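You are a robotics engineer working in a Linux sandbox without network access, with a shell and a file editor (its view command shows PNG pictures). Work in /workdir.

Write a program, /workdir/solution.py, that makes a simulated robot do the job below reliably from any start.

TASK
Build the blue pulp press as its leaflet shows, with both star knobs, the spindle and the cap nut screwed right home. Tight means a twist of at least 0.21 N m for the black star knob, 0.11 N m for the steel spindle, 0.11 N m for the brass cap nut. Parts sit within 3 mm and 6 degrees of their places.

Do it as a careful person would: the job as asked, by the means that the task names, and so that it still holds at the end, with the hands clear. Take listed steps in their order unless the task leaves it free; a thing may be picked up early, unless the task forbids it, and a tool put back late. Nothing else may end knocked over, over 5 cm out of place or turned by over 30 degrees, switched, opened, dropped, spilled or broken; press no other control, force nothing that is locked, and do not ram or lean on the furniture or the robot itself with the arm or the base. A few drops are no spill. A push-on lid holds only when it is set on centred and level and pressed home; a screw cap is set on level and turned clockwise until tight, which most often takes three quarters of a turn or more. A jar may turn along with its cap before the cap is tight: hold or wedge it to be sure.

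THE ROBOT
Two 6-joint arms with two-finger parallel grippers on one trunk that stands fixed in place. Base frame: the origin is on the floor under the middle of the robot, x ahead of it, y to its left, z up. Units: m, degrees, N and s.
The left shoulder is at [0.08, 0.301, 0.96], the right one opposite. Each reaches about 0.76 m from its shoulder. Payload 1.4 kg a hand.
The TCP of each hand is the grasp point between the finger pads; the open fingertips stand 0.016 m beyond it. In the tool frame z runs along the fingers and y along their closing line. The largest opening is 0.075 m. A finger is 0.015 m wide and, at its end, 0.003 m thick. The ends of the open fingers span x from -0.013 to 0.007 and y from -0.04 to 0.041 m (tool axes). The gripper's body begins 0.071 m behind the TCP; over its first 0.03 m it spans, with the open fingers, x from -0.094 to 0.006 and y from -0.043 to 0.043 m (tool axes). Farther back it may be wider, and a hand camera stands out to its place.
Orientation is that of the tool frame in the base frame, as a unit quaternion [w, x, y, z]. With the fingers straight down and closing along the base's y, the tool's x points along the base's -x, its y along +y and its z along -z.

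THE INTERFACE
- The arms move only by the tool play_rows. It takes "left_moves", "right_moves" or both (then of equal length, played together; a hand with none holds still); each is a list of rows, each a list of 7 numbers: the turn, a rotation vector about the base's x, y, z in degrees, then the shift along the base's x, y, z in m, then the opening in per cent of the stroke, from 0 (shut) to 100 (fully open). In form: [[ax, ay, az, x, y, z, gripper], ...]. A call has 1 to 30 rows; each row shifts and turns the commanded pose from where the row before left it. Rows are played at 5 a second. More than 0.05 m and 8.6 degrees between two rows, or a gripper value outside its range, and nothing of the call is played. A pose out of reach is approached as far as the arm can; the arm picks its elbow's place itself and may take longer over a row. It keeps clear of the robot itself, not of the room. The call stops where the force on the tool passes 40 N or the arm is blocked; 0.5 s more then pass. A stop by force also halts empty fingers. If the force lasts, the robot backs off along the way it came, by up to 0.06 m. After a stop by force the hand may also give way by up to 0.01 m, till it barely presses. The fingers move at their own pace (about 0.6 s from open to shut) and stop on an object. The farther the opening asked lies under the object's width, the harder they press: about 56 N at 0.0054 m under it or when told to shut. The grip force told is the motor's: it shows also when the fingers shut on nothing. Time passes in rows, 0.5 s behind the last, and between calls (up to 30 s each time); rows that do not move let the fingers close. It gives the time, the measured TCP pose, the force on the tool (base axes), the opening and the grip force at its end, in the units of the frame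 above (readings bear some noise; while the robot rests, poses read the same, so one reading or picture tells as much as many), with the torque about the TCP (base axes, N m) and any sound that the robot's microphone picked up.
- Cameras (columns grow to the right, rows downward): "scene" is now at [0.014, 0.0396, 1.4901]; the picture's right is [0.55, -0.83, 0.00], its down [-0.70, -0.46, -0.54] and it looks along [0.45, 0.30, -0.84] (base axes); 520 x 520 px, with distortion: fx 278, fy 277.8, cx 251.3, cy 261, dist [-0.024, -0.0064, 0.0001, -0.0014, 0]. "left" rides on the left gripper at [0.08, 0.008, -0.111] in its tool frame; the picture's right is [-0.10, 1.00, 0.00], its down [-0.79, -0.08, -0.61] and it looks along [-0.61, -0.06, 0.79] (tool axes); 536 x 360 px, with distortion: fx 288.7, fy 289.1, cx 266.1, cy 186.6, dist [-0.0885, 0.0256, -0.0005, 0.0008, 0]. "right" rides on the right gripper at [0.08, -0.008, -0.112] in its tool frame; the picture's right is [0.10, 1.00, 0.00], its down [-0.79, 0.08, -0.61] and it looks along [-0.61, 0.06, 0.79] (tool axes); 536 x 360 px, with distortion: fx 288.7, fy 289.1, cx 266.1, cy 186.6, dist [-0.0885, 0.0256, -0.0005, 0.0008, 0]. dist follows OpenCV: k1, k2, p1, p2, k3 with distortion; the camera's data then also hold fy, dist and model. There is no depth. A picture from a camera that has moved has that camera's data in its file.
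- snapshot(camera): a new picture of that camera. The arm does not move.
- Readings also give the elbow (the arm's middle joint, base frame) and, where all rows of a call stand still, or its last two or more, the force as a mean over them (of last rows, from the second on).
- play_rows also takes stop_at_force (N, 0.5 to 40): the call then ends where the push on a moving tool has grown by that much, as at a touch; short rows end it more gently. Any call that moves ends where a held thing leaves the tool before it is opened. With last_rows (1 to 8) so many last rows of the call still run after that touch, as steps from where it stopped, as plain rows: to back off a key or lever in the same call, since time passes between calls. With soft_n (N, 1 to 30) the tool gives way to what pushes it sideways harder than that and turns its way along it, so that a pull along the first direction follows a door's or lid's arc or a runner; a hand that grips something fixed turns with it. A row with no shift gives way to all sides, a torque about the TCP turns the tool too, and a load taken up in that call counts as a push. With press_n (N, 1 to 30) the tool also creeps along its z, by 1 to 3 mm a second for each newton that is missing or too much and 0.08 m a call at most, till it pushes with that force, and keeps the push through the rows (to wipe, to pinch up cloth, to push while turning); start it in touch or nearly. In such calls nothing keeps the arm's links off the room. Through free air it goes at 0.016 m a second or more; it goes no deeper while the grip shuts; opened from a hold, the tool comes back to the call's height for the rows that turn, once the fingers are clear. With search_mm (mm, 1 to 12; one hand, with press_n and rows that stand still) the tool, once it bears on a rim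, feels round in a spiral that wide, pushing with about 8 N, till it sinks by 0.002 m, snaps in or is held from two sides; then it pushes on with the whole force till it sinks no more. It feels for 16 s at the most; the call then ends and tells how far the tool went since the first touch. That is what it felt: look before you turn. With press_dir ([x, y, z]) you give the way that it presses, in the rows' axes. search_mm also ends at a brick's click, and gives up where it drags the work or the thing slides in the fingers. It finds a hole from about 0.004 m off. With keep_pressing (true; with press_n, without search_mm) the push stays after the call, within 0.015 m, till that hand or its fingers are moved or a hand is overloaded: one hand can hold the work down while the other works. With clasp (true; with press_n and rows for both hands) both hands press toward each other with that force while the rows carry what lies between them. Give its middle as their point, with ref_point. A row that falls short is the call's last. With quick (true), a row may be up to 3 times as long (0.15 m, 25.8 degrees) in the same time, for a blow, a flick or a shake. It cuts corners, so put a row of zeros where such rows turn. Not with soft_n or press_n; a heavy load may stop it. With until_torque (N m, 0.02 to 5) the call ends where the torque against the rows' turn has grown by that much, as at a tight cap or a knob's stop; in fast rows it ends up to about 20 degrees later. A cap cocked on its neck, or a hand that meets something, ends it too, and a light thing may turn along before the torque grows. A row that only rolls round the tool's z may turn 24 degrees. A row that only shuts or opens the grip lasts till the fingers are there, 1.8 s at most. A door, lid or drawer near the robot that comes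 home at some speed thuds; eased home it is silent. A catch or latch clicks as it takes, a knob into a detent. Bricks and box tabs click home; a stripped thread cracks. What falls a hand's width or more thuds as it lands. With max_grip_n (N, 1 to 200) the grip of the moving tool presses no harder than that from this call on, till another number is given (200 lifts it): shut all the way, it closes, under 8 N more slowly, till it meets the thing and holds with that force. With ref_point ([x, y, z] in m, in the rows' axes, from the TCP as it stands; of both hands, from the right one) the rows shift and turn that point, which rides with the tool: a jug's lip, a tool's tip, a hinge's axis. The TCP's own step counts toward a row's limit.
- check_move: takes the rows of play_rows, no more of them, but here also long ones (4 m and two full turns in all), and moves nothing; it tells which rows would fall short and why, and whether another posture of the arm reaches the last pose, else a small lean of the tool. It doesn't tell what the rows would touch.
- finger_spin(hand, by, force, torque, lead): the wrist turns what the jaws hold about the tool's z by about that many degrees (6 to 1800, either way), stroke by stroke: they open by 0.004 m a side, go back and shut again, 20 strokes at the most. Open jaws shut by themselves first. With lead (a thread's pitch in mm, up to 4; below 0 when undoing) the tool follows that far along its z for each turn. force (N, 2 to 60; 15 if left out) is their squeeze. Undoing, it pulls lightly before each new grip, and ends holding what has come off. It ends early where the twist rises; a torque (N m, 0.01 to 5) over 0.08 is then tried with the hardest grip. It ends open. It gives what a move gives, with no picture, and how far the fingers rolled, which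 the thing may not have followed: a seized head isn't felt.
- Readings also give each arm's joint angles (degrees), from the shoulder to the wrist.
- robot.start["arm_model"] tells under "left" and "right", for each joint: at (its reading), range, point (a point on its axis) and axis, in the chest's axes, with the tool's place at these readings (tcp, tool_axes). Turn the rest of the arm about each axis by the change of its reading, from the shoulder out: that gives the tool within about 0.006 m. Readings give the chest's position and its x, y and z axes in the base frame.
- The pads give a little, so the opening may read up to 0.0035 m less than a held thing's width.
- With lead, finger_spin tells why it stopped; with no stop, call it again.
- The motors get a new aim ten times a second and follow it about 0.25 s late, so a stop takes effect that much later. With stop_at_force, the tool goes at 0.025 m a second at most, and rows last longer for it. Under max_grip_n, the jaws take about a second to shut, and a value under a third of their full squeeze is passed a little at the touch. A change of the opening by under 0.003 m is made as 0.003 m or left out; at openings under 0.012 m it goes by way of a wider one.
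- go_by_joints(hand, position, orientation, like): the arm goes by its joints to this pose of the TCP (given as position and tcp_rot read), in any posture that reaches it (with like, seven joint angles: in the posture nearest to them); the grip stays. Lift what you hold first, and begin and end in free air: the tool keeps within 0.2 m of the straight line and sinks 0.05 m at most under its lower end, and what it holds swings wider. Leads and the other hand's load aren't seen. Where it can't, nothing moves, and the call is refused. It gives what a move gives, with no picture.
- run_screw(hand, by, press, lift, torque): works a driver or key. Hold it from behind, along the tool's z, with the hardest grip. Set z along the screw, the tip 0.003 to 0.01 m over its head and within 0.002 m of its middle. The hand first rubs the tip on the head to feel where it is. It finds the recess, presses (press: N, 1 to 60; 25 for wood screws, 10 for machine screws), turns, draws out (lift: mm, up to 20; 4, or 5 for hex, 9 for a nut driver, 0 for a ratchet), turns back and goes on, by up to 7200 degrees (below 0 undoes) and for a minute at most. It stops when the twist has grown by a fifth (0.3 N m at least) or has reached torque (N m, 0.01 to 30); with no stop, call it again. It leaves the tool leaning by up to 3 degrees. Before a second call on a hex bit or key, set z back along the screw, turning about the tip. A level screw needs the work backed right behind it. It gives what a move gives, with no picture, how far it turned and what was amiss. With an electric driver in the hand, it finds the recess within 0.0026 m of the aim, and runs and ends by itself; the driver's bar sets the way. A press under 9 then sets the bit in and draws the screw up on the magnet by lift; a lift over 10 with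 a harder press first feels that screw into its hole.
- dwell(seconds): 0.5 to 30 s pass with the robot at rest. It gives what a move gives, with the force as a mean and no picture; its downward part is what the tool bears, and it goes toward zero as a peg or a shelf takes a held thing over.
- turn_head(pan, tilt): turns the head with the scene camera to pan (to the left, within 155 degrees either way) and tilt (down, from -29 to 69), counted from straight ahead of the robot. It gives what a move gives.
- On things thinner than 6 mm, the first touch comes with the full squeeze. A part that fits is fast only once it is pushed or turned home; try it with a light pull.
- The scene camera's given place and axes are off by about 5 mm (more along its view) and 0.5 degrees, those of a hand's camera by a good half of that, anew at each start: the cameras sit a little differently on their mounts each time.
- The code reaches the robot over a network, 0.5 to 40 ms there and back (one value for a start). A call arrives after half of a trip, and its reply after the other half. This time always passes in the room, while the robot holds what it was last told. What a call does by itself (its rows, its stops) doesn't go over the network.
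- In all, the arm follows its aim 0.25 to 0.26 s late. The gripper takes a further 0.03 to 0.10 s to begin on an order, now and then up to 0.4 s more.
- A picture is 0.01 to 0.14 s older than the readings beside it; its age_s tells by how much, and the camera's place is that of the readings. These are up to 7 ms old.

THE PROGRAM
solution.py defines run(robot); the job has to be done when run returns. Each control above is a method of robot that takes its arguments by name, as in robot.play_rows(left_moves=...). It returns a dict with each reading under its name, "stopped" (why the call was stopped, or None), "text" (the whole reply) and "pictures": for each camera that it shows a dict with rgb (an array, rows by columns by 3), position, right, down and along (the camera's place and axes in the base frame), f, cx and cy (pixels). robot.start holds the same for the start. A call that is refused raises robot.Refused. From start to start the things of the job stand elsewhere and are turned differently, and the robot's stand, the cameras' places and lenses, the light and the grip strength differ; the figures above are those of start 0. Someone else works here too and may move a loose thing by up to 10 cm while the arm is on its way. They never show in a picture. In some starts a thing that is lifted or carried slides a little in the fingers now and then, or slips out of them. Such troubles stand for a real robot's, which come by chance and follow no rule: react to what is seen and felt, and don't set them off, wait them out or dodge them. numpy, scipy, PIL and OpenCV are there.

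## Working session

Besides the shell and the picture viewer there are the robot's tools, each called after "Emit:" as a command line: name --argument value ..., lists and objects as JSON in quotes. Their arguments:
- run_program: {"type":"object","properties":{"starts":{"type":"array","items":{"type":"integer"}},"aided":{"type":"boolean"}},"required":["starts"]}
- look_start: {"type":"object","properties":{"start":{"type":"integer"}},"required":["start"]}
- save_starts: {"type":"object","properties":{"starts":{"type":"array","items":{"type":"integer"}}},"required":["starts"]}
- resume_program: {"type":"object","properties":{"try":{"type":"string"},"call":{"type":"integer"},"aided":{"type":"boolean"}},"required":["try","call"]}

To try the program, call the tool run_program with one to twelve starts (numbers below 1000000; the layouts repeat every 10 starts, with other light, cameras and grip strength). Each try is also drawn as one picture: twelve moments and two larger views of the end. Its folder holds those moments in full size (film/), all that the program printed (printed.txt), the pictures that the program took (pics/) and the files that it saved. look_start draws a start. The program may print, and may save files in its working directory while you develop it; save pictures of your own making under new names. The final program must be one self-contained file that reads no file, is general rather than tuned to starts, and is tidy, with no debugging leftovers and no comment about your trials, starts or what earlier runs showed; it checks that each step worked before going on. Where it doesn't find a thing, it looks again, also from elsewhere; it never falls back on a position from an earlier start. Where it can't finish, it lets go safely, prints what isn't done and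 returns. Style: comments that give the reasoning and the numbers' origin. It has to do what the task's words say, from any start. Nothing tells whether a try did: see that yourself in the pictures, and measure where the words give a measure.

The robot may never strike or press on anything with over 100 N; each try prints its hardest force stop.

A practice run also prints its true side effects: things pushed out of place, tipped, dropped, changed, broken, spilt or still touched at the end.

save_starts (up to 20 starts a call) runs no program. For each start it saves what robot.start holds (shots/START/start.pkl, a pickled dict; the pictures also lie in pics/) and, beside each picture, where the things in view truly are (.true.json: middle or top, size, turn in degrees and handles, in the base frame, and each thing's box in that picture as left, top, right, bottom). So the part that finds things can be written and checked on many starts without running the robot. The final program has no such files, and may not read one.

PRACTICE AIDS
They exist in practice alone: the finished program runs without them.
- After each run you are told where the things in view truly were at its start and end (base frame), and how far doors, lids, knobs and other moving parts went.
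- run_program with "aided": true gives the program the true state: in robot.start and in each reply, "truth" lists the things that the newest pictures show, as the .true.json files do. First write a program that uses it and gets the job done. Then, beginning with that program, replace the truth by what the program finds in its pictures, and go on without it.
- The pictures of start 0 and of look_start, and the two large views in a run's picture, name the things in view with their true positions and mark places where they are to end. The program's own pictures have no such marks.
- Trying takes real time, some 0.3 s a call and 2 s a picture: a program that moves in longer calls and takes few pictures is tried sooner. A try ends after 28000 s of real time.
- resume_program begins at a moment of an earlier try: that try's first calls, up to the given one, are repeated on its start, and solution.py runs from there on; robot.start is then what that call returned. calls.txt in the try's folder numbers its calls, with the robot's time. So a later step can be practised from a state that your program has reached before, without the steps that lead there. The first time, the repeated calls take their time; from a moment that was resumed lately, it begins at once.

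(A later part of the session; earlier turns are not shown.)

```bash
cd /workdir && cat src/30*.py src/40*.py
```

```text
# ----------------------------------------------------------------------- the arms' build
# From robot.start["arm_model"]. Of the seven joints that are read, the third never moves;
# the other six are: swing, shoulder, elbow, and the wrist's pitch, yaw and roll.
# `side` is 1 for the left arm and -1 for the right, its mirror image.

SIDES = {"left": 1, "right": -1}
LOWEST = np.array([-148, -88, 2, -88, 2, -118.0])
HIGHEST = np.array([173, 118, 175, 88, 178, 118.0])
UPPER_ARM, FOREARM, WRIST = 0.264, np.hypot(0.245, 0.06), 0.074
CROOK = np.degrees(np.arctan2(0.06, 0.245))     # the elbow's reading with the arm straight
TOOL = shift(0.044, 0, 0.1663)                  # the TCP, from where yaw and roll axes meet
STIFFNESS = np.radians([80, 80, 80, 10, 10, 10])    # N m a degree, from force against lag
DOWN = turn("y", 180)                           # fingers down, camera towards -x
WIDEST = 0.075


def shoulder(side):
    return np.array([0.06, 0.3 * side, 0.96])


def links(side, q):
    """The frames that follow the six joints. Each link lies along its frame's z."""
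    q = np.moveaxis(q, -1, 0)
    swing = shift(*shoulder(side)) @ turn("z", -side * q[0])
    upper = swing @ shift(0.02) @ turn("y", q[1])
    fore = upper @ shift(z=UPPER_ARM) @ turn("y", q[2] - CROOK)
    pitch = fore @ shift(z=FOREARM) @ turn("y", q[3] + CROOK)
    yaw = pitch @ shift(z=WRIST) @ turn("x", -side * (q[4] - 90))
    return swing, upper, fore, pitch, yaw, yaw @ turn("z", -side * q[5])


def tool_pose(side, q):
    return links(side, q)[5] @ TOOL


def jacobian(side, q, point=None):
    """The tool's twist (at `point`, else at the TCP) for one degree of each joint."""
    frames = links(side, q)
    point = (frames[5] @ TOOL)[:3, 3] if point is None else point
    columns = []
    for T, axis, sign in zip(frames, (2, 1, 1, 1, 0, 2), (-side, 1, 1, 1, -side, -side)):
        w = sign * T[:3, axis]
        columns.append(np.r_[w, np.radians(np.cross(w, point - T[:3, 3]))])
    return np.array(columns).T


def joints_for(side, T):
    """Joint angles for a tool pose, elbow up. Out of reach, the arm comes out straight."""
    x, z = T[..., :3, 0], T[..., :3, 2]
    wrist = (T @ inverse(TOOL))[..., :3, 3] - shoulder(side)
    swing = turn("z", bearing(wrist))
    out, across = swing[..., :3, 0], swing[..., :3, 1]
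    pitch = np.arctan2((z * out).sum(-1), z[..., 2]) % (2 * np.pi)
    a = norm(wrist[..., :2]) - 0.02 - WRIST * np.sin(pitch)
    b = wrist[..., 2] - WRIST * np.cos(pitch)
    bend = np.arccos(np.clip((a * a + b * b - UPPER_ARM ** 2 - FOREARM ** 2)
                             / (2 * UPPER_ARM * FOREARM), -1, 1))
    lift = np.arctan2(a, b) - np.arctan2(FOREARM * np.sin(bend),
                                         UPPER_ARM + FOREARM * np.cos(bend))
    yaw = np.arccos(np.clip(-side * (z * across).sum(-1), -1, 1))
    x0 = (swing @ turn("y", np.degrees(pitch)))[..., :3, 0]
    roll = -side * np.arctan2((np.cross(x0, x) * z).sum(-1), (x0 * x).sum(-1))
    lift, bend, pitch, yaw, roll = np.degrees([lift, bend, pitch, yaw, roll])
    return np.stack([-side * bearing(wrist), lift, bend + CROOK,
                     pitch - lift - bend - CROOK, yaw, roll], -1)


def leeway(q):
    """Degrees to the nearest joint limit. An elbow within 10 degrees of straight counts as
    one, for there the robot's own solution strays, and so does a wrist near gimbal lock."""
    low = np.maximum(LOWEST, [-180, -180, CROOK + 10, -180, 15, -180])
    high = np.minimum(HIGHEST, [180, 180, 180, 180, 165, 180])
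    return np.minimum(q - low, high - q).min(-1)


# The hand in its tool frame, in mm, measured in pictures. A finger is a wedge; its sections
# are (z, back edge's x, thickness), and its front face lies at x = 7.
FINGER = [(16, -6, 3), (-12, -30, 7.5), (-54, -67, 25), (-70, -80, 25)]
# The left hand's finger outlines as its camera sees them, y counted from each pad's face.
FINGER_OUTLINES = {
    -1: [(-38, -1.1, -22.4), (-5.6, 0.6, 13.9), (5.7, 0, 16.3), (7.1, -2.2, 15.7),
         (7.1, -7.1, -11.6), (6.9, -24.8, -53.4), (7, -24.7, -61)],
    1: [(-29.8, 1, -13.6), (-5.9, 0.2, 14.9), (5.5, 0.6, 17.1), (6.8, 2.9, 16.5),
        (7.2, 7.6, -11.7), (6.5, 24, -49.2), (4.7, 25.3, -66)]}


def hand_shape(opening):
    """Fingers and rail, for what they hide."""
    solids = [Prism(-90, -66, box(-94, 8, -50, 50), seen="")]
    for sign in (-1, 1):
        for pair in zip(FINGER, FINGER[1:]):
            solids.append(Hull([(x, sign * y, z) for z, back, thick in pair
                                for x in (back - 1, 8) for y in (0, thick + 1)],
                               shift(y=sign * opening / 2)))
    return Shape(*solids)


def finger_outlines(side, opening):
    return Shape(*[Outline(np.array(line) * [1, side, 1], shift(y=sign * side * opening / 2))
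                   for sign, line in FINGER_OUTLINES.items()])


def finger_balls(opening):
    balls = []
    for z in (14, 7, -1, -11, -23, -37, -51, -63):
        back, thick = (np.interp(-z, [-f[0] for f in FINGER], [f[i] for f in FINGER])
                       for i in (1, 2))
        r = max(thick / 2, 2)
        for x in np.linspace(back + r, 7 - r, 3 if z > 5 else 4):
            balls += [(x, sign * (opening / MM / 2 + r), z, r) for sign in (-1, 1)]
    return np.array(balls) * MM


def body_balls(side):
    """Balls (x, y, z, radius) that cover the arm short of its fingers, link by link."""
    hand = [(x, y, -80, 13) for x in (-4, -24, -44, -64, -84) for y in (-34, -12, 12, 34)]
    hand += [(-44, 0, -105, 30), (-44, 0, -135, 30), (-82, 0, -97, 16),
             (87, 8 * side, -120, 19), (62, 6 * side, -123, 8), (45, 4 * side, -124, 8),
             (28, 3 * side, -125, 8), (10, 0, -125, 10)]
    upper = [(0, 0, z, 48) for z in (150, 205, 264)]
    fore = [(-58 * (1 - z / 252), 0, z, 40) for z in range(0, 250, 50)] + [(0, 0, 252, 43)]
    pitch = [(0, 0, 74, 35), (-55, 0, 74, 37), (-45, 0, 30, 30)]
    return [np.array(b) * MM for b in (upper, fore, pitch, hand)]


def arm_balls(side, q, extra=np.zeros((0, 4))):
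    """The arm as balls in the base frame, with `extra` ones that ride on the tool."""
    frames = links(side, q)
    upper, fore, pitch, hand = body_balls(side)
    groups = [(frames[1], upper), (frames[2], fore), (frames[3], pitch),
              (frames[5] @ TOOL, np.r_[hand, extra])]
    return (np.concatenate([carried(T, b[:, :3]) for T, b in groups], -2),
            np.concatenate([b[:, 3] for _, b in groups]))


# The robot's own trunk: the beam that carries both shoulders and the post of its head.
TRUNK = Thing("trunk", Shape(Prism(700, 905, box(-70, 155, -430, 430), seen=""),
                             Tube(900, 1450, 45, at=at(-30), seen="")), np.eye(4))


# --------------------------------------------------------------------------- pictures

class View:
    """A picture, the frame of its camera, and the hands and arms that stood in its way."""

    def __init__(self, picture, camera, hands, balls):
        self.rgb, self.camera, self.hands, self.balls = picture["rgb"], camera, hands, balls
        self.focal = np.array([picture["f"], picture["fy"]])
        self.middle = np.array([picture["cx"], picture["cy"]])
        self.lens = picture["dist"]
        self.size = np.array(self.rgb.shape[1::-1])
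        self.slope = slopes(self.rgb)

    @property
    def eye(self):
        return self.camera.T[:3, 3]

    def project(self, P):
        """Pixels of points; those behind the camera or far aside land outside the picture."""
        C = carried(inverse(self.camera.T), P)
        xy = C[..., :2] / np.maximum(C[..., 2:], 1e-6)
        x, y, rr = xy[..., 0], xy[..., 1], np.square(xy).sum(-1)
        k1, k2, p1, p2, k3 = self.lens
        bent = (xy * (1 + rr * (k1 + rr * (k2 + rr * k3)))[..., None]
                + np.stack([2 * p1 * x * y + p2 * (rr + 2 * x * x),
                            2 * p2 * x * y + p1 * (rr + 2 * y * y)], -1))
        return np.where((rr < 2.2)[..., None], bent * self.focal + self.middle, -99.0)

    def inside(self, uv):
        return ((uv > 3) & (uv < self.size - 4)).all(-1)

    def shows(self, P, things):
        """Which of the points are in the picture with nothing in front of them."""
        shown = self.inside(self.project(P))
        shown[shown] = in_sight(P[shown], self.eye, self.hands + list(things), self.balls)
        return shown

    def edges(self, thing, things):
        """A thing's visible edge points, their pixels, the normals there, and how much each
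        counts: samples that lie within 3 px of each other tell nothing new."""
        T = thing.T
        P, tangent = thing.shape.edges(carried(inverse(T), self.eye))
        P, tangent = carried(T, P), tangent @ T[:3, :3].T
        shown = self.shows(P, things)
        P, tangent = P[shown], tangent[shown]
        uv = self.project(P)
        along = (self.project(P + 0.1 * EDGE_STEP * tangent) - uv) * 10
        return P, uv, unit(along)[:, ::-1] * [-1, 1], np.minimum(norm(along) / 3, 1)

    def contrast(self, uv, normal):
        """The colour's slope across and along the expected edges."""
        gx, gy = (sampled(g, uv) for g in self.slope)
        nx, ny = normal[..., :1], normal[..., 1:]
        return norm(gx * nx + gy * ny), norm(gx * ny - gy * nx)

    def match(self, uv, normal, reach):
        """Offset to the best edge within `reach` px along each normal, and its clearness."""
        offsets = np.arange(-reach, reach + 0.01, 0.5)
        a, b = self.contrast(uv[:, None] + offsets[:, None] * normal[:, None], normal[:, None])
        peak = np.zeros(a.shape, bool)
        peak[:, 1:-1] = (a[:, 1:-1] > a[:, :-2]) & (a[:, 1:-1] >= a[:, 2:])
        merit = (peak & (a > 1.5 * b)) * np.minimum(a, CLEAR_EDGE)
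        merit = merit * np.exp(-2 * (offsets / reach) ** 2)
        i, j = np.arange(len(uv)), merit.argmax(1).clip(1, len(offsets) - 2)
        before, top, after = a[i, j - 1], a[i, j], a[i, j + 1]
        summit = 0.25 * (before - after) / np.minimum(before - 2 * top + after, -1e-9)
        found = merit[i, j] > 0
        return (np.where(found, offsets[j] + summit, 0),
                found * np.clip((top - FAINT_EDGE) / (CLEAR_EDGE - FAINT_EDGE), 0, 1))


# Slopes as a share of the local brightness for each px: the cameras' grain stays under the
# first figure, and the outline of a white part on the white table reaches about half the second.
FAINT_EDGE, CLEAR_EDGE = 0.02, 0.09


def slopes(rgb):
    smooth = cv2.GaussianBlur(rgb.astype(np.float32), (0, 0), 0.7)
    level = cv2.GaussianBlur(smooth.mean(2), (0, 0), 3)[..., None] + 30
    return [cv2.Scharr(smooth, -1, *d) / (32 * level) for d in ((1, 0), (0, 1))]


def sampled(image, uv):
    """An image's values at a table of pixels."""
    return cv2.remap(image, uv.astype(np.float32), None, cv2.INTER_LINEAR)


def in_sight(P, eye, things, balls):
    clear = (passing(P, eye, balls[:, :3]) > balls[:, 3]).all(1)
    for thing in things:
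        clear[clear] = ~thing.hides(P[clear], eye)
    return clear


def spread(turns=(0, 0, 0), shifts=(0, 0, 0)):
    """How far a frame may be off: one column of twist for each unit of its prior."""
    return np.diag(np.r_[np.broadcast_to(turns, 3), np.broadcast_to(shifts, 3) * MM])


def fit(views, subjects, things, freedom, reaches=(8, 8, 5, 5, 3, 3, 2, 2)):
    """Moves the frames in `freedom` till the subjects' edges lie on those of the pictures.

    `things` may hide them. Returns the share of each subject's edges that was found, the
    length of edge in view (in samples), and each frame's remaining covariance.
    """
    ends = np.cumsum([A.shape[1] for A in freedom.values()])
    blocks = {frame: slice(end - A.shape[1], end)
              for (frame, A), end in zip(freedom.items(), ends)}
    state = np.zeros(ends[-1])
    for reach in reaches:
        rows, offsets, weights = [np.zeros((0, len(state)))], [[]], [[]]
        found, in_view = dict.fromkeys(subjects, 0), dict.fromkeys(subjects, 1e-9)
        for view, thing in itertools.product(views, subjects):
            P, uv, normal, share = view.edges(thing, things)
            if len(P) == 0:
                continue
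            offset, clear = view.match(uv, normal, reach)
            found[thing] += share @ ((np.abs(offset) < 1) * np.minimum(4 * clear, 1))
            in_view[thing] += share.sum()
            pull = np.stack([((view.project(P + 1e-5 * e) - uv) * normal).sum(1) / 1e-5
                             for e in np.eye(3)], 1)
            J = np.zeros((len(P), len(state)))
            for sign, chain in ((1, thing.chain()), (-1, view.camera.chain())):
                for frame in (f for f in chain if f in freedom):
                    lever = np.radians(np.cross(P - frame.T[:3, 3], pull))
                    J[:, blocks[frame]] += sign * np.c_[lever, pull] @ freedom[frame]
            rows.append(J), offsets.append(offset), weights.append(share * clear)
        J, offset, weight = map(np.concatenate, (rows, offsets, weights))
        step = np.zeros(len(state))
        for _ in range(4):
            w = weight / (1 + ((offset - J @ step) / (reach / 4)) ** 2)
            information = J.T @ (J * w[:, None]) + np.eye(len(state))
            step = np.linalg.solve(information, J.T @ (w * offset) - state)
        state += step
        changes = {f: inverse(f.T) @ nudged(f.T, A @ step[blocks[f]]) for f, A in freedom.items()}
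        for frame, change in changes.items():
            frame.local = squared(frame.local @ change)
    doubt = np.linalg.inv(information)
    return ({t: found[t] / in_view[t] for t in subjects}, in_view,
            {f: A @ doubt[blocks[f], blocks[f]] @ A.T for f, A in freedom.items()})


def hunt(views, subjects, things, frame, twists):
    """Gives `frame` the one of many small twists that lays most edges on the pictures'."""
    motions = nudged(frame.T, twists) @ inverse(frame.T)
    merit = np.zeros(len(twists))
    for view in views:
        riding = frame in view.camera.chain()
        for thing in subjects:
            P, _, normal, share = view.edges(thing, things)
            every = max(1, len(P) // 120)
            if len(P):
                uv = view.project(carried(inverse(motions) if riding else motions, P[::every]))
                a, b = view.contrast(uv, normal[None, ::every])
                merit += every * np.clip(a - b, 0, CLEAR_EDGE / 2) @ share[::every]
    frame.T = nudged(frame.T, twists[merit.argmax()])


def twist_grid(*directions):
    """All sums of multiples: each direction is (twist, how many times either way)."""
    counts = grid(*[np.arange(-n, n + 1) for _, n in directions])
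    return sum(np.outer(c, twist) for c, (twist, _) in zip(counts, directions))


def turning(axis, degrees, about=np.zeros(3)):
    """A small turn as a twist; `about` is its centre, from the frame's origin."""
    return degrees * np.r_[axis, np.radians(np.cross(about, axis))]


def sliding(axis, mm):
    return np.r_[0, 0, 0, np.asarray(axis) * mm * MM]
```

```bash
cd /workdir && cat src/45*.py src/50*.py src/60*.py
```

```text
# ------------------------------------------------------------ finding things on the table

# Ranges of brightness, warmth (log red over blue) and greenness, with the table as white.
MATERIALS = {
    "blue": ((0.15, 0.6), (-1.1, -0.4), (-0.05, 0.22)),
    "wood": ((0.4, 1.05), (0.35, 0.95), (-0.02, 0.14)),
    "brass": ((0.3, 1.3), (0.45, 2.5), (0.14, 0.8)),
    "red": ((0.15, 0.55), (0.6, 1.7), (-0.8, -0.22)),
    "black": ((-1, 0.35), (-0.25, 0.25), (-0.12, 0.18)),
    "steel": ((0.2, 2), (-0.25, 0.25), (-0.06, 0.22)),
    "white": ((0.55, 1.5), (-0.12, 0.12), (-0.06, 0.06)),
}
MADE_OF = dict(base="blue", yoke="blue", holder="wood", ram="wood", nut="brass", wheel="red",
               knob="black", cup="white", disc="white", dish="steel", basket="steel",
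               pillar="steel", spindle="steel")


def tints(view, centre):
    """A picture's brightness, warmth and greenness against the table round `centre`."""
    x, y = grid(*[np.linspace(-0.3, 0.3, 40)] * 2)
    P = centre + np.c_[x, y, 0 * x]
    smooth = cv2.GaussianBlur(view.rgb.astype(np.float32), (0, 0), 0.8)
    uv = view.project(P[view.shows(P, [])])
    seen = sampled(smooth, uv[None])[0] if len(uv) > 50 else smooth.reshape(-1, 3)
    seen = seen[np.argsort(seen.sum(1))]
    rgb = smooth / np.median(seen[int(0.55 * len(seen)):int(0.9 * len(seen))], 0)
    r, g, b = np.log(rgb + 0.02).transpose(2, 0, 1)
    return np.dstack([rgb.mean(2), r - b, g - (r + b) / 2])


def likeness(tint, material):
    """1 inside a material's ranges, fading to 0 just outside."""
    low, high = np.array(MATERIALS[material], np.float32).T
    return np.clip(1 - (np.maximum(low - tint, tint - high) / [0.08, 0.1, 0.04]).max(-1), 0, 1)


def innards(shape):
    """Points well inside a shape: from any side they show its colour."""
    low, high = shape.skin.min(0), shape.skin.max(0)
    P = np.random.default_rng(0).uniform(low, high, (4000, 3))
    depth = -shape.distance(P)
    return P[depth > min(0.5 * depth.max(), 3 * MM)][:40]


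class Chart:
    """Pictures laid on level planes over the table and averaged. An edge or a colour stays
    sharp only on the plane at its own height, so a shape can be slid over all of them."""

    CELL = 2 * MM

    def __init__(self, views, origin, size, known=()):
        self.views, self.origin = views, origin
        self.cells = (np.array(size) / (4 * self.CELL)).astype(int) * 4
        self.tints = [tints(v, origin[:3, 3]) for v in views]
        self.open = [self.unblocked(v, known) for v in views]
        self.layers = {};self.merits=[]

    def place(self, i, j, z=0.0):
        """The pose of cell (i, j), which counts along the origin's x and y."""
        middle = (self.cells - 1) / 2
        return self.origin @ shift((i - middle[0]) * self.CELL, (j - middle[1]) * self.CELL, z)

    def unblocked(self, view, known):
        """Where a picture shows neither the robot itself nor things that are known."""
        u, v = grid(*[np.arange(2, n, 4.0) for n in view.size])
        lens = np.c_[np.diag(view.focal), view.middle]
        xy = cv2.undistortPoints(np.c_[u, v][:, None], np.r_[lens, [[0, 0, 1]]], view.lens)[:, 0]
        rays = unit(np.c_[xy, np.ones(len(xy))]) @ view.camera.T[:3, :3].T
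        far = (view.eye[2] - self.origin[2, 3]) / np.maximum(-rays[:, 2:], 0.2)
        clear = in_sight(view.eye + rays * far, view.eye, view.hands + list(known), view.balls)
        clear = cv2.erode(np.float32(clear.reshape(len(set(u)), -1).T), np.ones((3, 3)),
                          borderValue=0)
        return cv2.resize(clear, tuple(view.size))

    def laid(self, z):
        """For each picture, its pixels on the plane at height z and how much they count."""
        i, j = np.meshgrid(*[np.arange(1.5, n, 4) for n in self.cells], indexing="ij")
        P = self.place(i, j, z)[..., :3, 3]
        for view, clear in zip(self.views, self.open):
            uv = view.project(P).astype(np.float32)
            sight = view.eye - P
            detail = view.focal[0] * MM * np.sqrt(np.abs(sight[..., 2]) / norm(sight) ** 3)
            weight = cv2.erode(np.float32(sampled(clear, uv) * np.minimum(detail, 0.8)),
                               np.ones((3, 3)))
            yield [cv2.resize(a, tuple(self.cells[::-1])) for a in (uv, weight)]

    def layer(self, z, cue):
        """The mean over the pictures of a cue on the plane at z mm."""
        if (z, cue) not in self.layers:
            total, weights = 0, 0.05
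            for view, tint, (uv, weight) in zip(self.views, self.tints, self.laid(z * MM)):
                if cue == "edges":
                    # Complex numbers, their angle twice that of the edge's normal.
                    gy, gx = slopes(sampled(view.rgb, uv))
                    xx, yy, xy = (cv2.GaussianBlur((a * b).sum(2), (0, 0), 0.7)
                                  for a, b in ((gx, gx), (gy, gy), (gx, gy)))
                    value = (xx - yy + 2j * xy) / (xx + yy + (2 * FAINT_EDGE) ** 2)
                elif cue == "glints":
                    # Bare steel is full of small lights and darks; shadows are smooth.
                    busy = np.minimum(np.hypot(*map(norm, view.slope)) / CLEAR_EDGE, 1)
                    bare = cv2.erode(np.float32(likeness(tint, "steel")), np.ones((3, 3)))
                    value = sampled(cv2.GaussianBlur(busy * bare, (0, 0), 1), uv)
                elif cue == "vivid":
                    value = np.float32(norm(sampled(tint, uv)[..., 1:] - [0, 0.05]) > 0.4)
                else:
                    value = likeness(sampled(tint, uv), cue)
                total, weights = total + value * weight, weights + weight
            self.layers[z, cue] = np.complex64(total / weights)
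        return self.layers[z, cue]

    def slide(self, cue, P, factors=1):
        """For each cell, the mean of a cue at points P from it, each times its factor."""
        total, step = np.zeros(self.cells, np.complex64), 4 if cue == "edges" else 8
        for p, factor in zip(P, np.complex64(factors * np.ones(len(P)))):
            layer = self.layer(step * int(round(p[2] / MM / step)), cue)
            d = np.rint(p[:2] / self.CELL).astype(int).clip(-self.cells, self.cells)
            here, there = (tuple(map(slice, np.maximum(e, 0), self.cells + np.minimum(e, 0)))
                           for e in (-d, d))
            total[here] += layer[there] * factor
        return total.real / len(P)

    def candidates(self, name, rest, yaws, count):
        """The likeliest poses of a part that rests as in `rest`, turned by one of the yaws."""
        shape = SHAPES[name]
        above = carried(inverse(rest), carried(rest, shape.centre) + [0, 0, 1])
        P, tangent = shape.edges(above)
        keep = ~shape.hides(P, above) & (np.abs(tangent @ rest[2, :3]) < 0.4)
        every = 1 + keep.sum() // 100
        P, tangent, inner = P[keep][::every], tangent[keep][::every], innards(shape)
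        a = np.linspace(0, 2 * np.pi, 30, endpoint=False)
        round_it = shape.centre + np.c_[0 * a, 30 * np.sin(a), 58 * np.cos(a)] * MM
        merit = []
        for T in turn("z", np.array(yaws, float)) @ rest:
            if name == "spindle":
                # It mirrors the table and is too small to show an outline from afar.
                merit.append(self.slide("glints", carried(T, inner))
                             - self.slide("glints", carried(T, round_it)))
            else:
                factors = -np.exp(-2j * np.radians(bearing(tangent @ T[:3, :3].T)))
                hue = self.slide(MADE_OF[name], carried(T, inner[:12]))
                merit.append(self.slide("edges", carried(T, P), factors) * np.minimum(hue / 0.6, 1))
        best, yaw, found = np.max(merit, 0), np.array(yaws)[np.argmax(merit, 0)], []
        while len(found) < count and best.max() > 0.03:
            i, j = np.unravel_index(best.argmax(), best.shape)
            found.append(self.place(i, j) @ turn("z", yaw[i, j]) @ rest)
            self.merits.append(best.max())
            cv2.circle(best, (int(j), int(i)), int(0.6 * shape.radius / self.CELL), 0, -1)
        return found

    def colour_share(self, thing, things):
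        """How much of a thing has its material's colour, where it is in sight."""
        P, shares = carried(thing.T, innards(thing.shape)), [[0]]
        for view, tint in zip(self.views, self.tints):
            uv = view.project(P[view.shows(P, things)])
            if len(uv):
                shares.append(likeness(sampled(tint, uv[None])[0], MADE_OF[thing.name]))
        return np.concatenate(shares).mean()


# ----------------------------------------------------------------------- moving an arm

class Mishap(Exception):
    """A step went wrong in a way that a fresh attempt may put right."""


class Arm:
    """One arm, driven joint by joint.

    The robot follows rows of tool poses, but its errors belong to the joints: each reads a
    fixed angle wrong (`offset`) and trails its aim by its friction, and the whole arm sits a
    little askew on the trunk (`stand`). So all motion is planned in true joint angles, and
    the aim leads each moving joint by the lag that it will have.
    """

    PLAY = np.array([0.18, 0.06, 0, 0.03, 0.09, 0.07])      # a link trails its motor by this
    SCATTER = np.array([0.04, 0.1, 0.1, 0.35, 0.25, 0.2])   # of a joint's smallest moves

    def __init__(self, robot, name):
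        self.robot, self.name, self.side = robot, name, SIDES[name]
        self.offset, self.held = np.zeros(6), None
        self.stand = self.usual_stand = np.eye(4)
        self.learnt = np.zeros((2, 6))      # lag beyond the usual, going down and going up
        self.way, self.reading, self.trail = np.ones(6), 0, 0
        self.read(robot.start)
        self.aim, self.asked = self.reading, WIDEST
        self.mount = inverse(self.hand.T) @ camera_pose(robot.start["pictures"][name])

    def read(self, reply):
        w, x, y, z = reply[self.name + "_tcp_rot"]
        T = pose(Rotation.from_quat([x, y, z, w]).as_matrix(), reply[self.name + "_position"])
        before, self.reading = self.reading, joints_for(self.side, T)
        self.trail = np.clip(self.trail + self.reading - before, -self.PLAY, self.PLAY)
        self.opening = max(reply[self.name + "_grip_width"], 0)
        self.renew()

    def renew(self):
        """A new frame for the hand, so that earlier pictures keep theirs."""
        self.q = self.reading + self.offset - self.trail
        self.hand = Frame(self.pose(self.q))
        if self.held:
            self.held.parent = self.hand

    def believe(self):
        """Keeps, for the moves near here, what a picture has shown of the hand's pose."""
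        self.stand = self.hand.T @ inverse(tool_pose(self.side, self.q))

    def pose(self, q):
        return self.stand @ tool_pose(self.side, q)

    def joints(self, T):
        return joints_for(self.side, inverse(self.stand) @ T)

    def balls(self, q, *riders):
        centres, radii = arm_balls(self.side, q, *riders)
        return carried(self.stand, centres), radii

    def leeway(self, q):
        return leeway(q - self.offset)

    def lead(self, q, way, push=np.zeros(6)):
        """Degrees by which the aim must lead joints that move `way` (1, -1, or 0 to rest in
        the middle of their friction). The shoulder's friction grows with the reach. `push`
        is a twist and a force to bear on the work, besides the weight of what is held."""
        T = self.pose(q)
        reach = norm((T[:3, 3] - shoulder(self.side))[:2])
        friction = np.array([0.45, 0.3 + 2.4 * reach, 1.0, 0.8, 0.85, 0.8])
        if self.held:
            weight = np.array([0, 0, PARTS[self.held.name].weight])
            lever = carried(T @ self.held.local, self.held.shape.centre) - T[:3, 3]
            push = push + np.r_[np.cross(lever, weight), weight]
        effort = jacobian(self.side, q).T @ np.r_[push[:3], np.degrees(push[3:])] / STIFFNESS
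        learnt = self.learnt.mean(0) + way * (self.learnt[1] - self.learnt[0]) / 2
        return way * (friction + self.PLAY) + learnt + effort

    def play(self, aims, rest=0, **options):
        """Sends aims (joint angles as read) as rows, split to stay within a row's limits."""
        grip, rows = 100 * self.asked / WIDEST, []
        poses = tool_pose(self.side, np.array([self.aim, *aims]))
        for step in gap(poses[:-1], poses[1:]) if len(aims) else ():
            n = 1 + int(max(norm(step[:3]) / 8.5, norm(step[3:]) / 0.049))
            rows += [[*(step / n), grip]] * n
        rows += [[0] * 6 + [grip]] * rest
        calls = -(-len(rows) // 30)
        for i in range(calls):
            part = rows[i * len(rows) // calls:(i + 1) * len(rows) // calls]
            reply = self.robot.play_rows(**{self.name + "_moves": part}, **options)
            self.read(reply)
            if reply["stopped"]:
                self.aim = self.reading
                raise Mishap(f"the {self.name} arm stopped: {reply['stopped']}")
        if len(aims):
            self.aim = aims[-1]

    def aims_along(self, path, push=np.zeros(6)):
        """The aims for a path of true angles. Friction holds a joint best that has under 0.1
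        degrees to go in all, if its aim leaves it in peace."""
        aims, reached, way = [], self.q, np.zeros(6)
        for q in path:
            moves = np.abs(q - reached) > np.where((q - reached) * way > 0, 0, 0.1)
            way = np.where(moves, np.sign(q - reached), way)
            reached = np.where(moves, q, reached)
            aims.append(np.where(way, reached - self.offset, self.reading)
                        + self.lead(q, way, push))
        self.way = way
        return aims

    def paced(self, corners, pace):
        """Rows through the corners that start and end gently. At a pace of 1 the fastest
        row takes the hand 35 mm or turns a joint 7 degrees."""
        Q = np.array([self.q, *corners])
        steps = np.diff(Q, axis=0)
        travel = [norm(jacobian(self.side, q + d / 2)[3:] @ d) for q, d in zip(Q, steps)]
        cost = np.maximum(np.array(travel) / 0.035, np.abs(steps).max(1) / 7) + 1e-6
        run = np.r_[0, np.cumsum(cost)]
        t = np.linspace(0, 1, 3 + int(1.5 * run[-1] / pace))[1:]
        return np.stack([np.interp(run[-1] * t * t * (3 - 2 * t), run, q) for q in Q.T], 1)

    def move(self, corners, pace=1.0, free=True, rest=3, push=np.zeros(6)):
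        """Moves through joint angles. In free air, what is left over teaches the lags."""
        path = self.paced(corners, pace)
        lately = path[-1] - (path[-5] if len(path) > 4 else self.q)
        self.play(self.aims_along(path, push), rest)
        if free:
            self.learn(path[-1], lately * self.way > 0.4, 0.5)

    def learn(self, goal, joints, gain):
        miss = np.clip(goal - self.q, -1, 1) * joints
        self.learnt[(self.way > 0).astype(int), np.arange(6)] += gain * miss
        self.learnt = self.learnt.clip(-1.5, 1.5)

    def trim(self, goal, slack, point=np.zeros(3), tries=12):
        """Nudges the tool's `point` to within `slack` (a twist) of its place at the pose
        `goal`. A joint sticks and then jumps, so only those move whose gain outweighs their
        scatter, and from rest they are first aimed a little short."""
        subsets = np.array(list(itertools.product((False, True), repeat=6)))
        way, short = np.zeros(6), np.zeros(6)
        for tried in range(tries + 1):
            here = self.hand.T @ shift(*point)
            miss = gap(here, goal @ shift(*point)) / slack
            if np.abs(miss).max() < 1 or tried == tries:
                break
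            J = jacobian(self.side, self.q, here[:3, 3]) / slack[:, None]
            moves = np.array([np.linalg.lstsq(J * s, miss, rcond=1e-9)[0] * s for s in subsets])
            cost = norm(moves @ J.T - miss) ** 2 + subsets @ (norm(J.T) * self.SCATTER) ** 2
            step = moves[1 + cost[1:].argmin()]
            going_on, way = np.sign(step) == way, np.sign(step)
            rested = self.reading + self.lead(self.q, 0.75 * way) + 0.7 * step
            creep = self.aim + way * np.maximum(0.8 * np.abs(step), 0.06 + short)
            before = self.q
            self.play([np.where(going_on & (way != 0), creep, rested)], 2)
            short = np.where((self.q - before) * way < 0.05, 0.08, 0)
        self.play([self.reading + self.lead(self.q, np.zeros(6))])
        return np.abs(miss).max()

    def line(self, goal):
        """Joint angles along a straight line from here to a tool pose."""
        twist = gap(self.hand.T, goal)
        n = 2 + int(max(norm(twist[3:]) / 0.01, norm(twist[:3]) / 4))
        return self.joints(nudged(self.hand.T, np.outer(np.linspace(0, 1, n)[1:], twist)))

    def grip(self, opening, force=200):
        self.asked = min(opening, WIDEST)
        self.play([], 2, max_grip_n=force)

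    def riders(self, opening=None):
        """Balls for the fingers and for what they hold, in the tool's frame."""
        balls = finger_balls(self.opening if opening is None else opening)
        if self.held:
            skin = carried(self.held.local, self.held.shape.skin)
            balls = np.r_[balls, np.c_[skin, np.zeros(len(skin))]]
        return balls


def camera_pose(picture):
    axes = np.array([picture["right"], picture["down"], picture["along"]]).T
    return squared(pose(axes, picture["position"]))


# ------------------------------------------------------------ finding a way through the room

ROOMY = 0.025       # clearance on the way: at speed the hand strays by a good centimetre
PARKED = np.array([0, -35, 100, 80, 90, 0.0])   # folded over the shoulder, out of all views


class Room:
    """What stands where, and how the arms get about between it."""

    def __init__(self, robot):
        self.robot = robot
        self.arms = [Arm(robot, name) for name in SIDES]
        self.head = Frame(camera_pose(robot.start["pictures"]["scene"]))
        self.things, self.clutter = [], None
        self.table = 0.74           # a usual table; the first pictures measure it
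        self.surveyed = False
        self.dice = np.random.default_rng(0)

    def other(self, arm):
        return self.arms[arm is self.arms[0]]

    def look(self, arm=None):
        """A picture from an arm's hand, or else from the head."""
        name = arm.name if arm else "scene"
        picture = self.robot.snapshot(camera=name)["pictures"][name]
        return View(picture, Frame(arm.mount, arm.hand) if arm else self.head,
                    *self.in_the_way(arm))

    def in_the_way(self, looking):
        hands, balls = [TRUNK], [np.zeros((0, 4))]
        for arm in self.arms:
            hands.append(Thing("hand", hand_shape(arm.opening), np.eye(4), arm.hand))
            if arm is not looking:
                centres, radii = arm.balls(arm.q)
                balls.append(np.c_[centres, radii + 3 * MM])
        return hands, np.concatenate(balls)

    def clearance(self, arm, Q, riders, ignore=(), alone=False):
        """The room round the arm at each of the joint angles Q, up to ROOMY."""
        centres, radii = arm.balls(Q, riders)
        P, r = centres.reshape(-1, 3), np.tile(radii, len(Q))
        # Till the table has been surveyed, anything up to the rods' height may stand on it.
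        # After that its height is known better than any thing's place, hence the 4 mm.
        floor = self.table + (-4 * MM if self.surveyed else ROD_TOP * MM)
        room = np.minimum(P[:, 2] - floor - r, ROOMY)
        for thing in self.things + [TRUNK]:
            if thing is not arm.held and thing not in ignore:
                T, shape = thing.T, thing.shape
                near = norm(P - carried(T, shape.centre)) < shape.radius + r + room
                if near.any():
                    room[near] = np.minimum(
                        room[near], shape.distance(carried(inverse(T), P[near])) - r[near])
        if self.clutter:
            low = P[:, 2] - r < self.clutter.maxes[2] + ROOMY
            room[low] = np.minimum(room[low], self.clutter.query(
                P[low], distance_upper_bound=0.08)[0] - r[low] - 5 * MM)
        if not alone:
            # 20 mm more for the other arm, or the robot would take avoiding action itself.
            other = self.other(arm)
            C, R = other.balls(other.q, finger_balls(other.opening)[::3])
            near = (np.abs(P - P.clip(C.min(0), C.max(0))).max(1) < r + 0.09)
            room[near] = np.minimum(room[near], (cdist(P[near], C) - R).min(1) - r[near] - 0.02)
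        return room.reshape(len(Q), -1).min(1)

    def route(self, arm, goal):
        """Corners of a clear path to the joint angles `goal`, or None. Detours are drawn at
        random, upwards and towards the shoulder only: no picture vouches for the far side."""
        riders, ends = arm.riders(), np.array([arm.q, goal])
        tips = arm.pose(ends)[:, :3, 3]
        tight = self.clearance(arm, ends, riders)

        def clear(Q):
            # Near an end in a tight spot, the room has only to grow with the distance.
            away = cdist(arm.pose(Q)[:, :3, 3], tips)
            need = np.minimum((tight - 2 * MM + 0.12 * away).min(1), ROOMY - MM)
            return self.clearance(arm, Q, riders) >= need

        def passable(a, b):
            n = 3 + int(np.abs(b - a) @ [0.5, 0.5, 0.4, 0.25, 0.2, 0.15] / 0.7)
            Q = np.linspace(a, b, n)
            return clear(Q[2::5]).all() and clear(Q).all()

        if passable(*ends):
            return [goal]
        n = 400
        T = arm.pose(ends[0] + self.dice.uniform(-0.6, 1.6, (n, 1)).clip(0, 1) * (ends[1] - ends[0]))
        swing = turn("z", bearing(T[:, :3, 3] - shoulder(arm.side)))[:, :3, :3]
        step = self.dice.uniform([-1, -0.4, -0.1], [0.1, 0.4, 1], (n, 3))
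        step *= self.dice.uniform(0.03, 0.25, (n, 1))
        T[:, :3, 3] += (swing @ step[..., None])[..., 0]
        over_ends = shift(z=np.array([0.03, 0.06, 0.1, 0.14, 0.18]))[:, None] @ arm.pose(ends)
        Q = arm.joints(np.r_[over_ends.reshape(-1, 4, 4), T])
        Q = Q[arm.leeway(Q) > 4]
        Q = np.r_[ends, Q[clear(Q)][:120], [PARKED + [q[0], 0, 0, 0, 0, 0] for q in ends]]
        length = cdist(*[Q * [1, 1, 0.8, 0.5, 0.4, 0.3]] * 2) + 3
        checked = set()
        for _ in range(600):
            before = dijkstra(length, indices=0, return_predecessors=True)[1]
            if before[1] < 0:
                break
            nodes = [1]
            while nodes[0] != 0:
                nodes.insert(0, before[nodes[0]])
            for a, b in zip(nodes, nodes[1:]):
                if (a, b) not in checked and not passable(Q[a], Q[b]):
                    length[a, b] = length[b, a] = np.inf
                    break
                checked.add((a, b))
            else:
                return list(Q[nodes[1:]])
        return None

    def travel(self, arm, goal):
        arm.stand = arm.usual_stand
        arm.renew()
        corners = self.route(arm, goal)
        if corners is None and self.park(self.other(arm)):
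            corners = self.route(arm, goal)
        if corners is None:
            raise Mishap(f"no clear way for the {arm.name} arm")
        for corner in corners:
            arm.move([corner], 0.7 if arm.held else 1, rest=3 * (corner is corners[-1]))

    def park(self, arm):
        """Folds an arm away; tells whether it moved."""
        corners = np.abs(arm.q - PARKED).max() > 5 and self.route(arm, PARKED)
        for corner in corners or ():
            arm.move([corner], rest=0, free=False)
        return bool(corners)

    def vantages(self, arm, target, near, far, n=12000):
        """Random clear joint angles from which the hand's camera faces a point, with the
        cameras' poses. The point lies above the fingertips in the picture, or between them."""
        draw = lambda low, high: self.dice.uniform(low, high, n)
        heading = bearing(target - shoulder(arm.side)) + draw(-80, 80)
        T = (turn("z", heading) @ turn("y", -draw(-20, 65)) @ turn("x", draw(-15, 15)) @ DOWN)
        up = draw(-0.1, 0.45)
        ray = unit(np.c_[draw(-1, 1) * np.where(up > 0.25, 0.35, 0.08), -up, np.ones(n)])
        T[:, :3, 3] = target - (T @ arm.mount @ shift(*(ray.T * draw(near, far))))[:, :3, 3]
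        Q = arm.joints(T)
        Q = Q[(arm.leeway(Q) > 6) & (Q[:, 1] > PARKED[1] - 10)][:400]
        Q = Q[self.clearance(arm, Q, arm.riders()) >= ROOMY - MM] if len(Q) else Q
        return Q, arm.pose(Q) @ arm.mount

    def share_in_view(self, arm, cameras, P):
        """For each pose of a hand's camera, the share of the points that it would show past
        its own fingers. The picture spans 40 degrees to each side and 30 upwards."""
        C = carried(inverse(cameras), P).reshape(-1, 3)
        shown = (np.abs(C[:, :2]) < C[:, 2:] * [0.85, 0.58]).all(1)
        shown[shown] = ~hand_shape(arm.opening).hides(carried(arm.mount, C[shown]), arm.mount[:3, 3])
        return shown.reshape(len(cameras), -1).mean(1)
```

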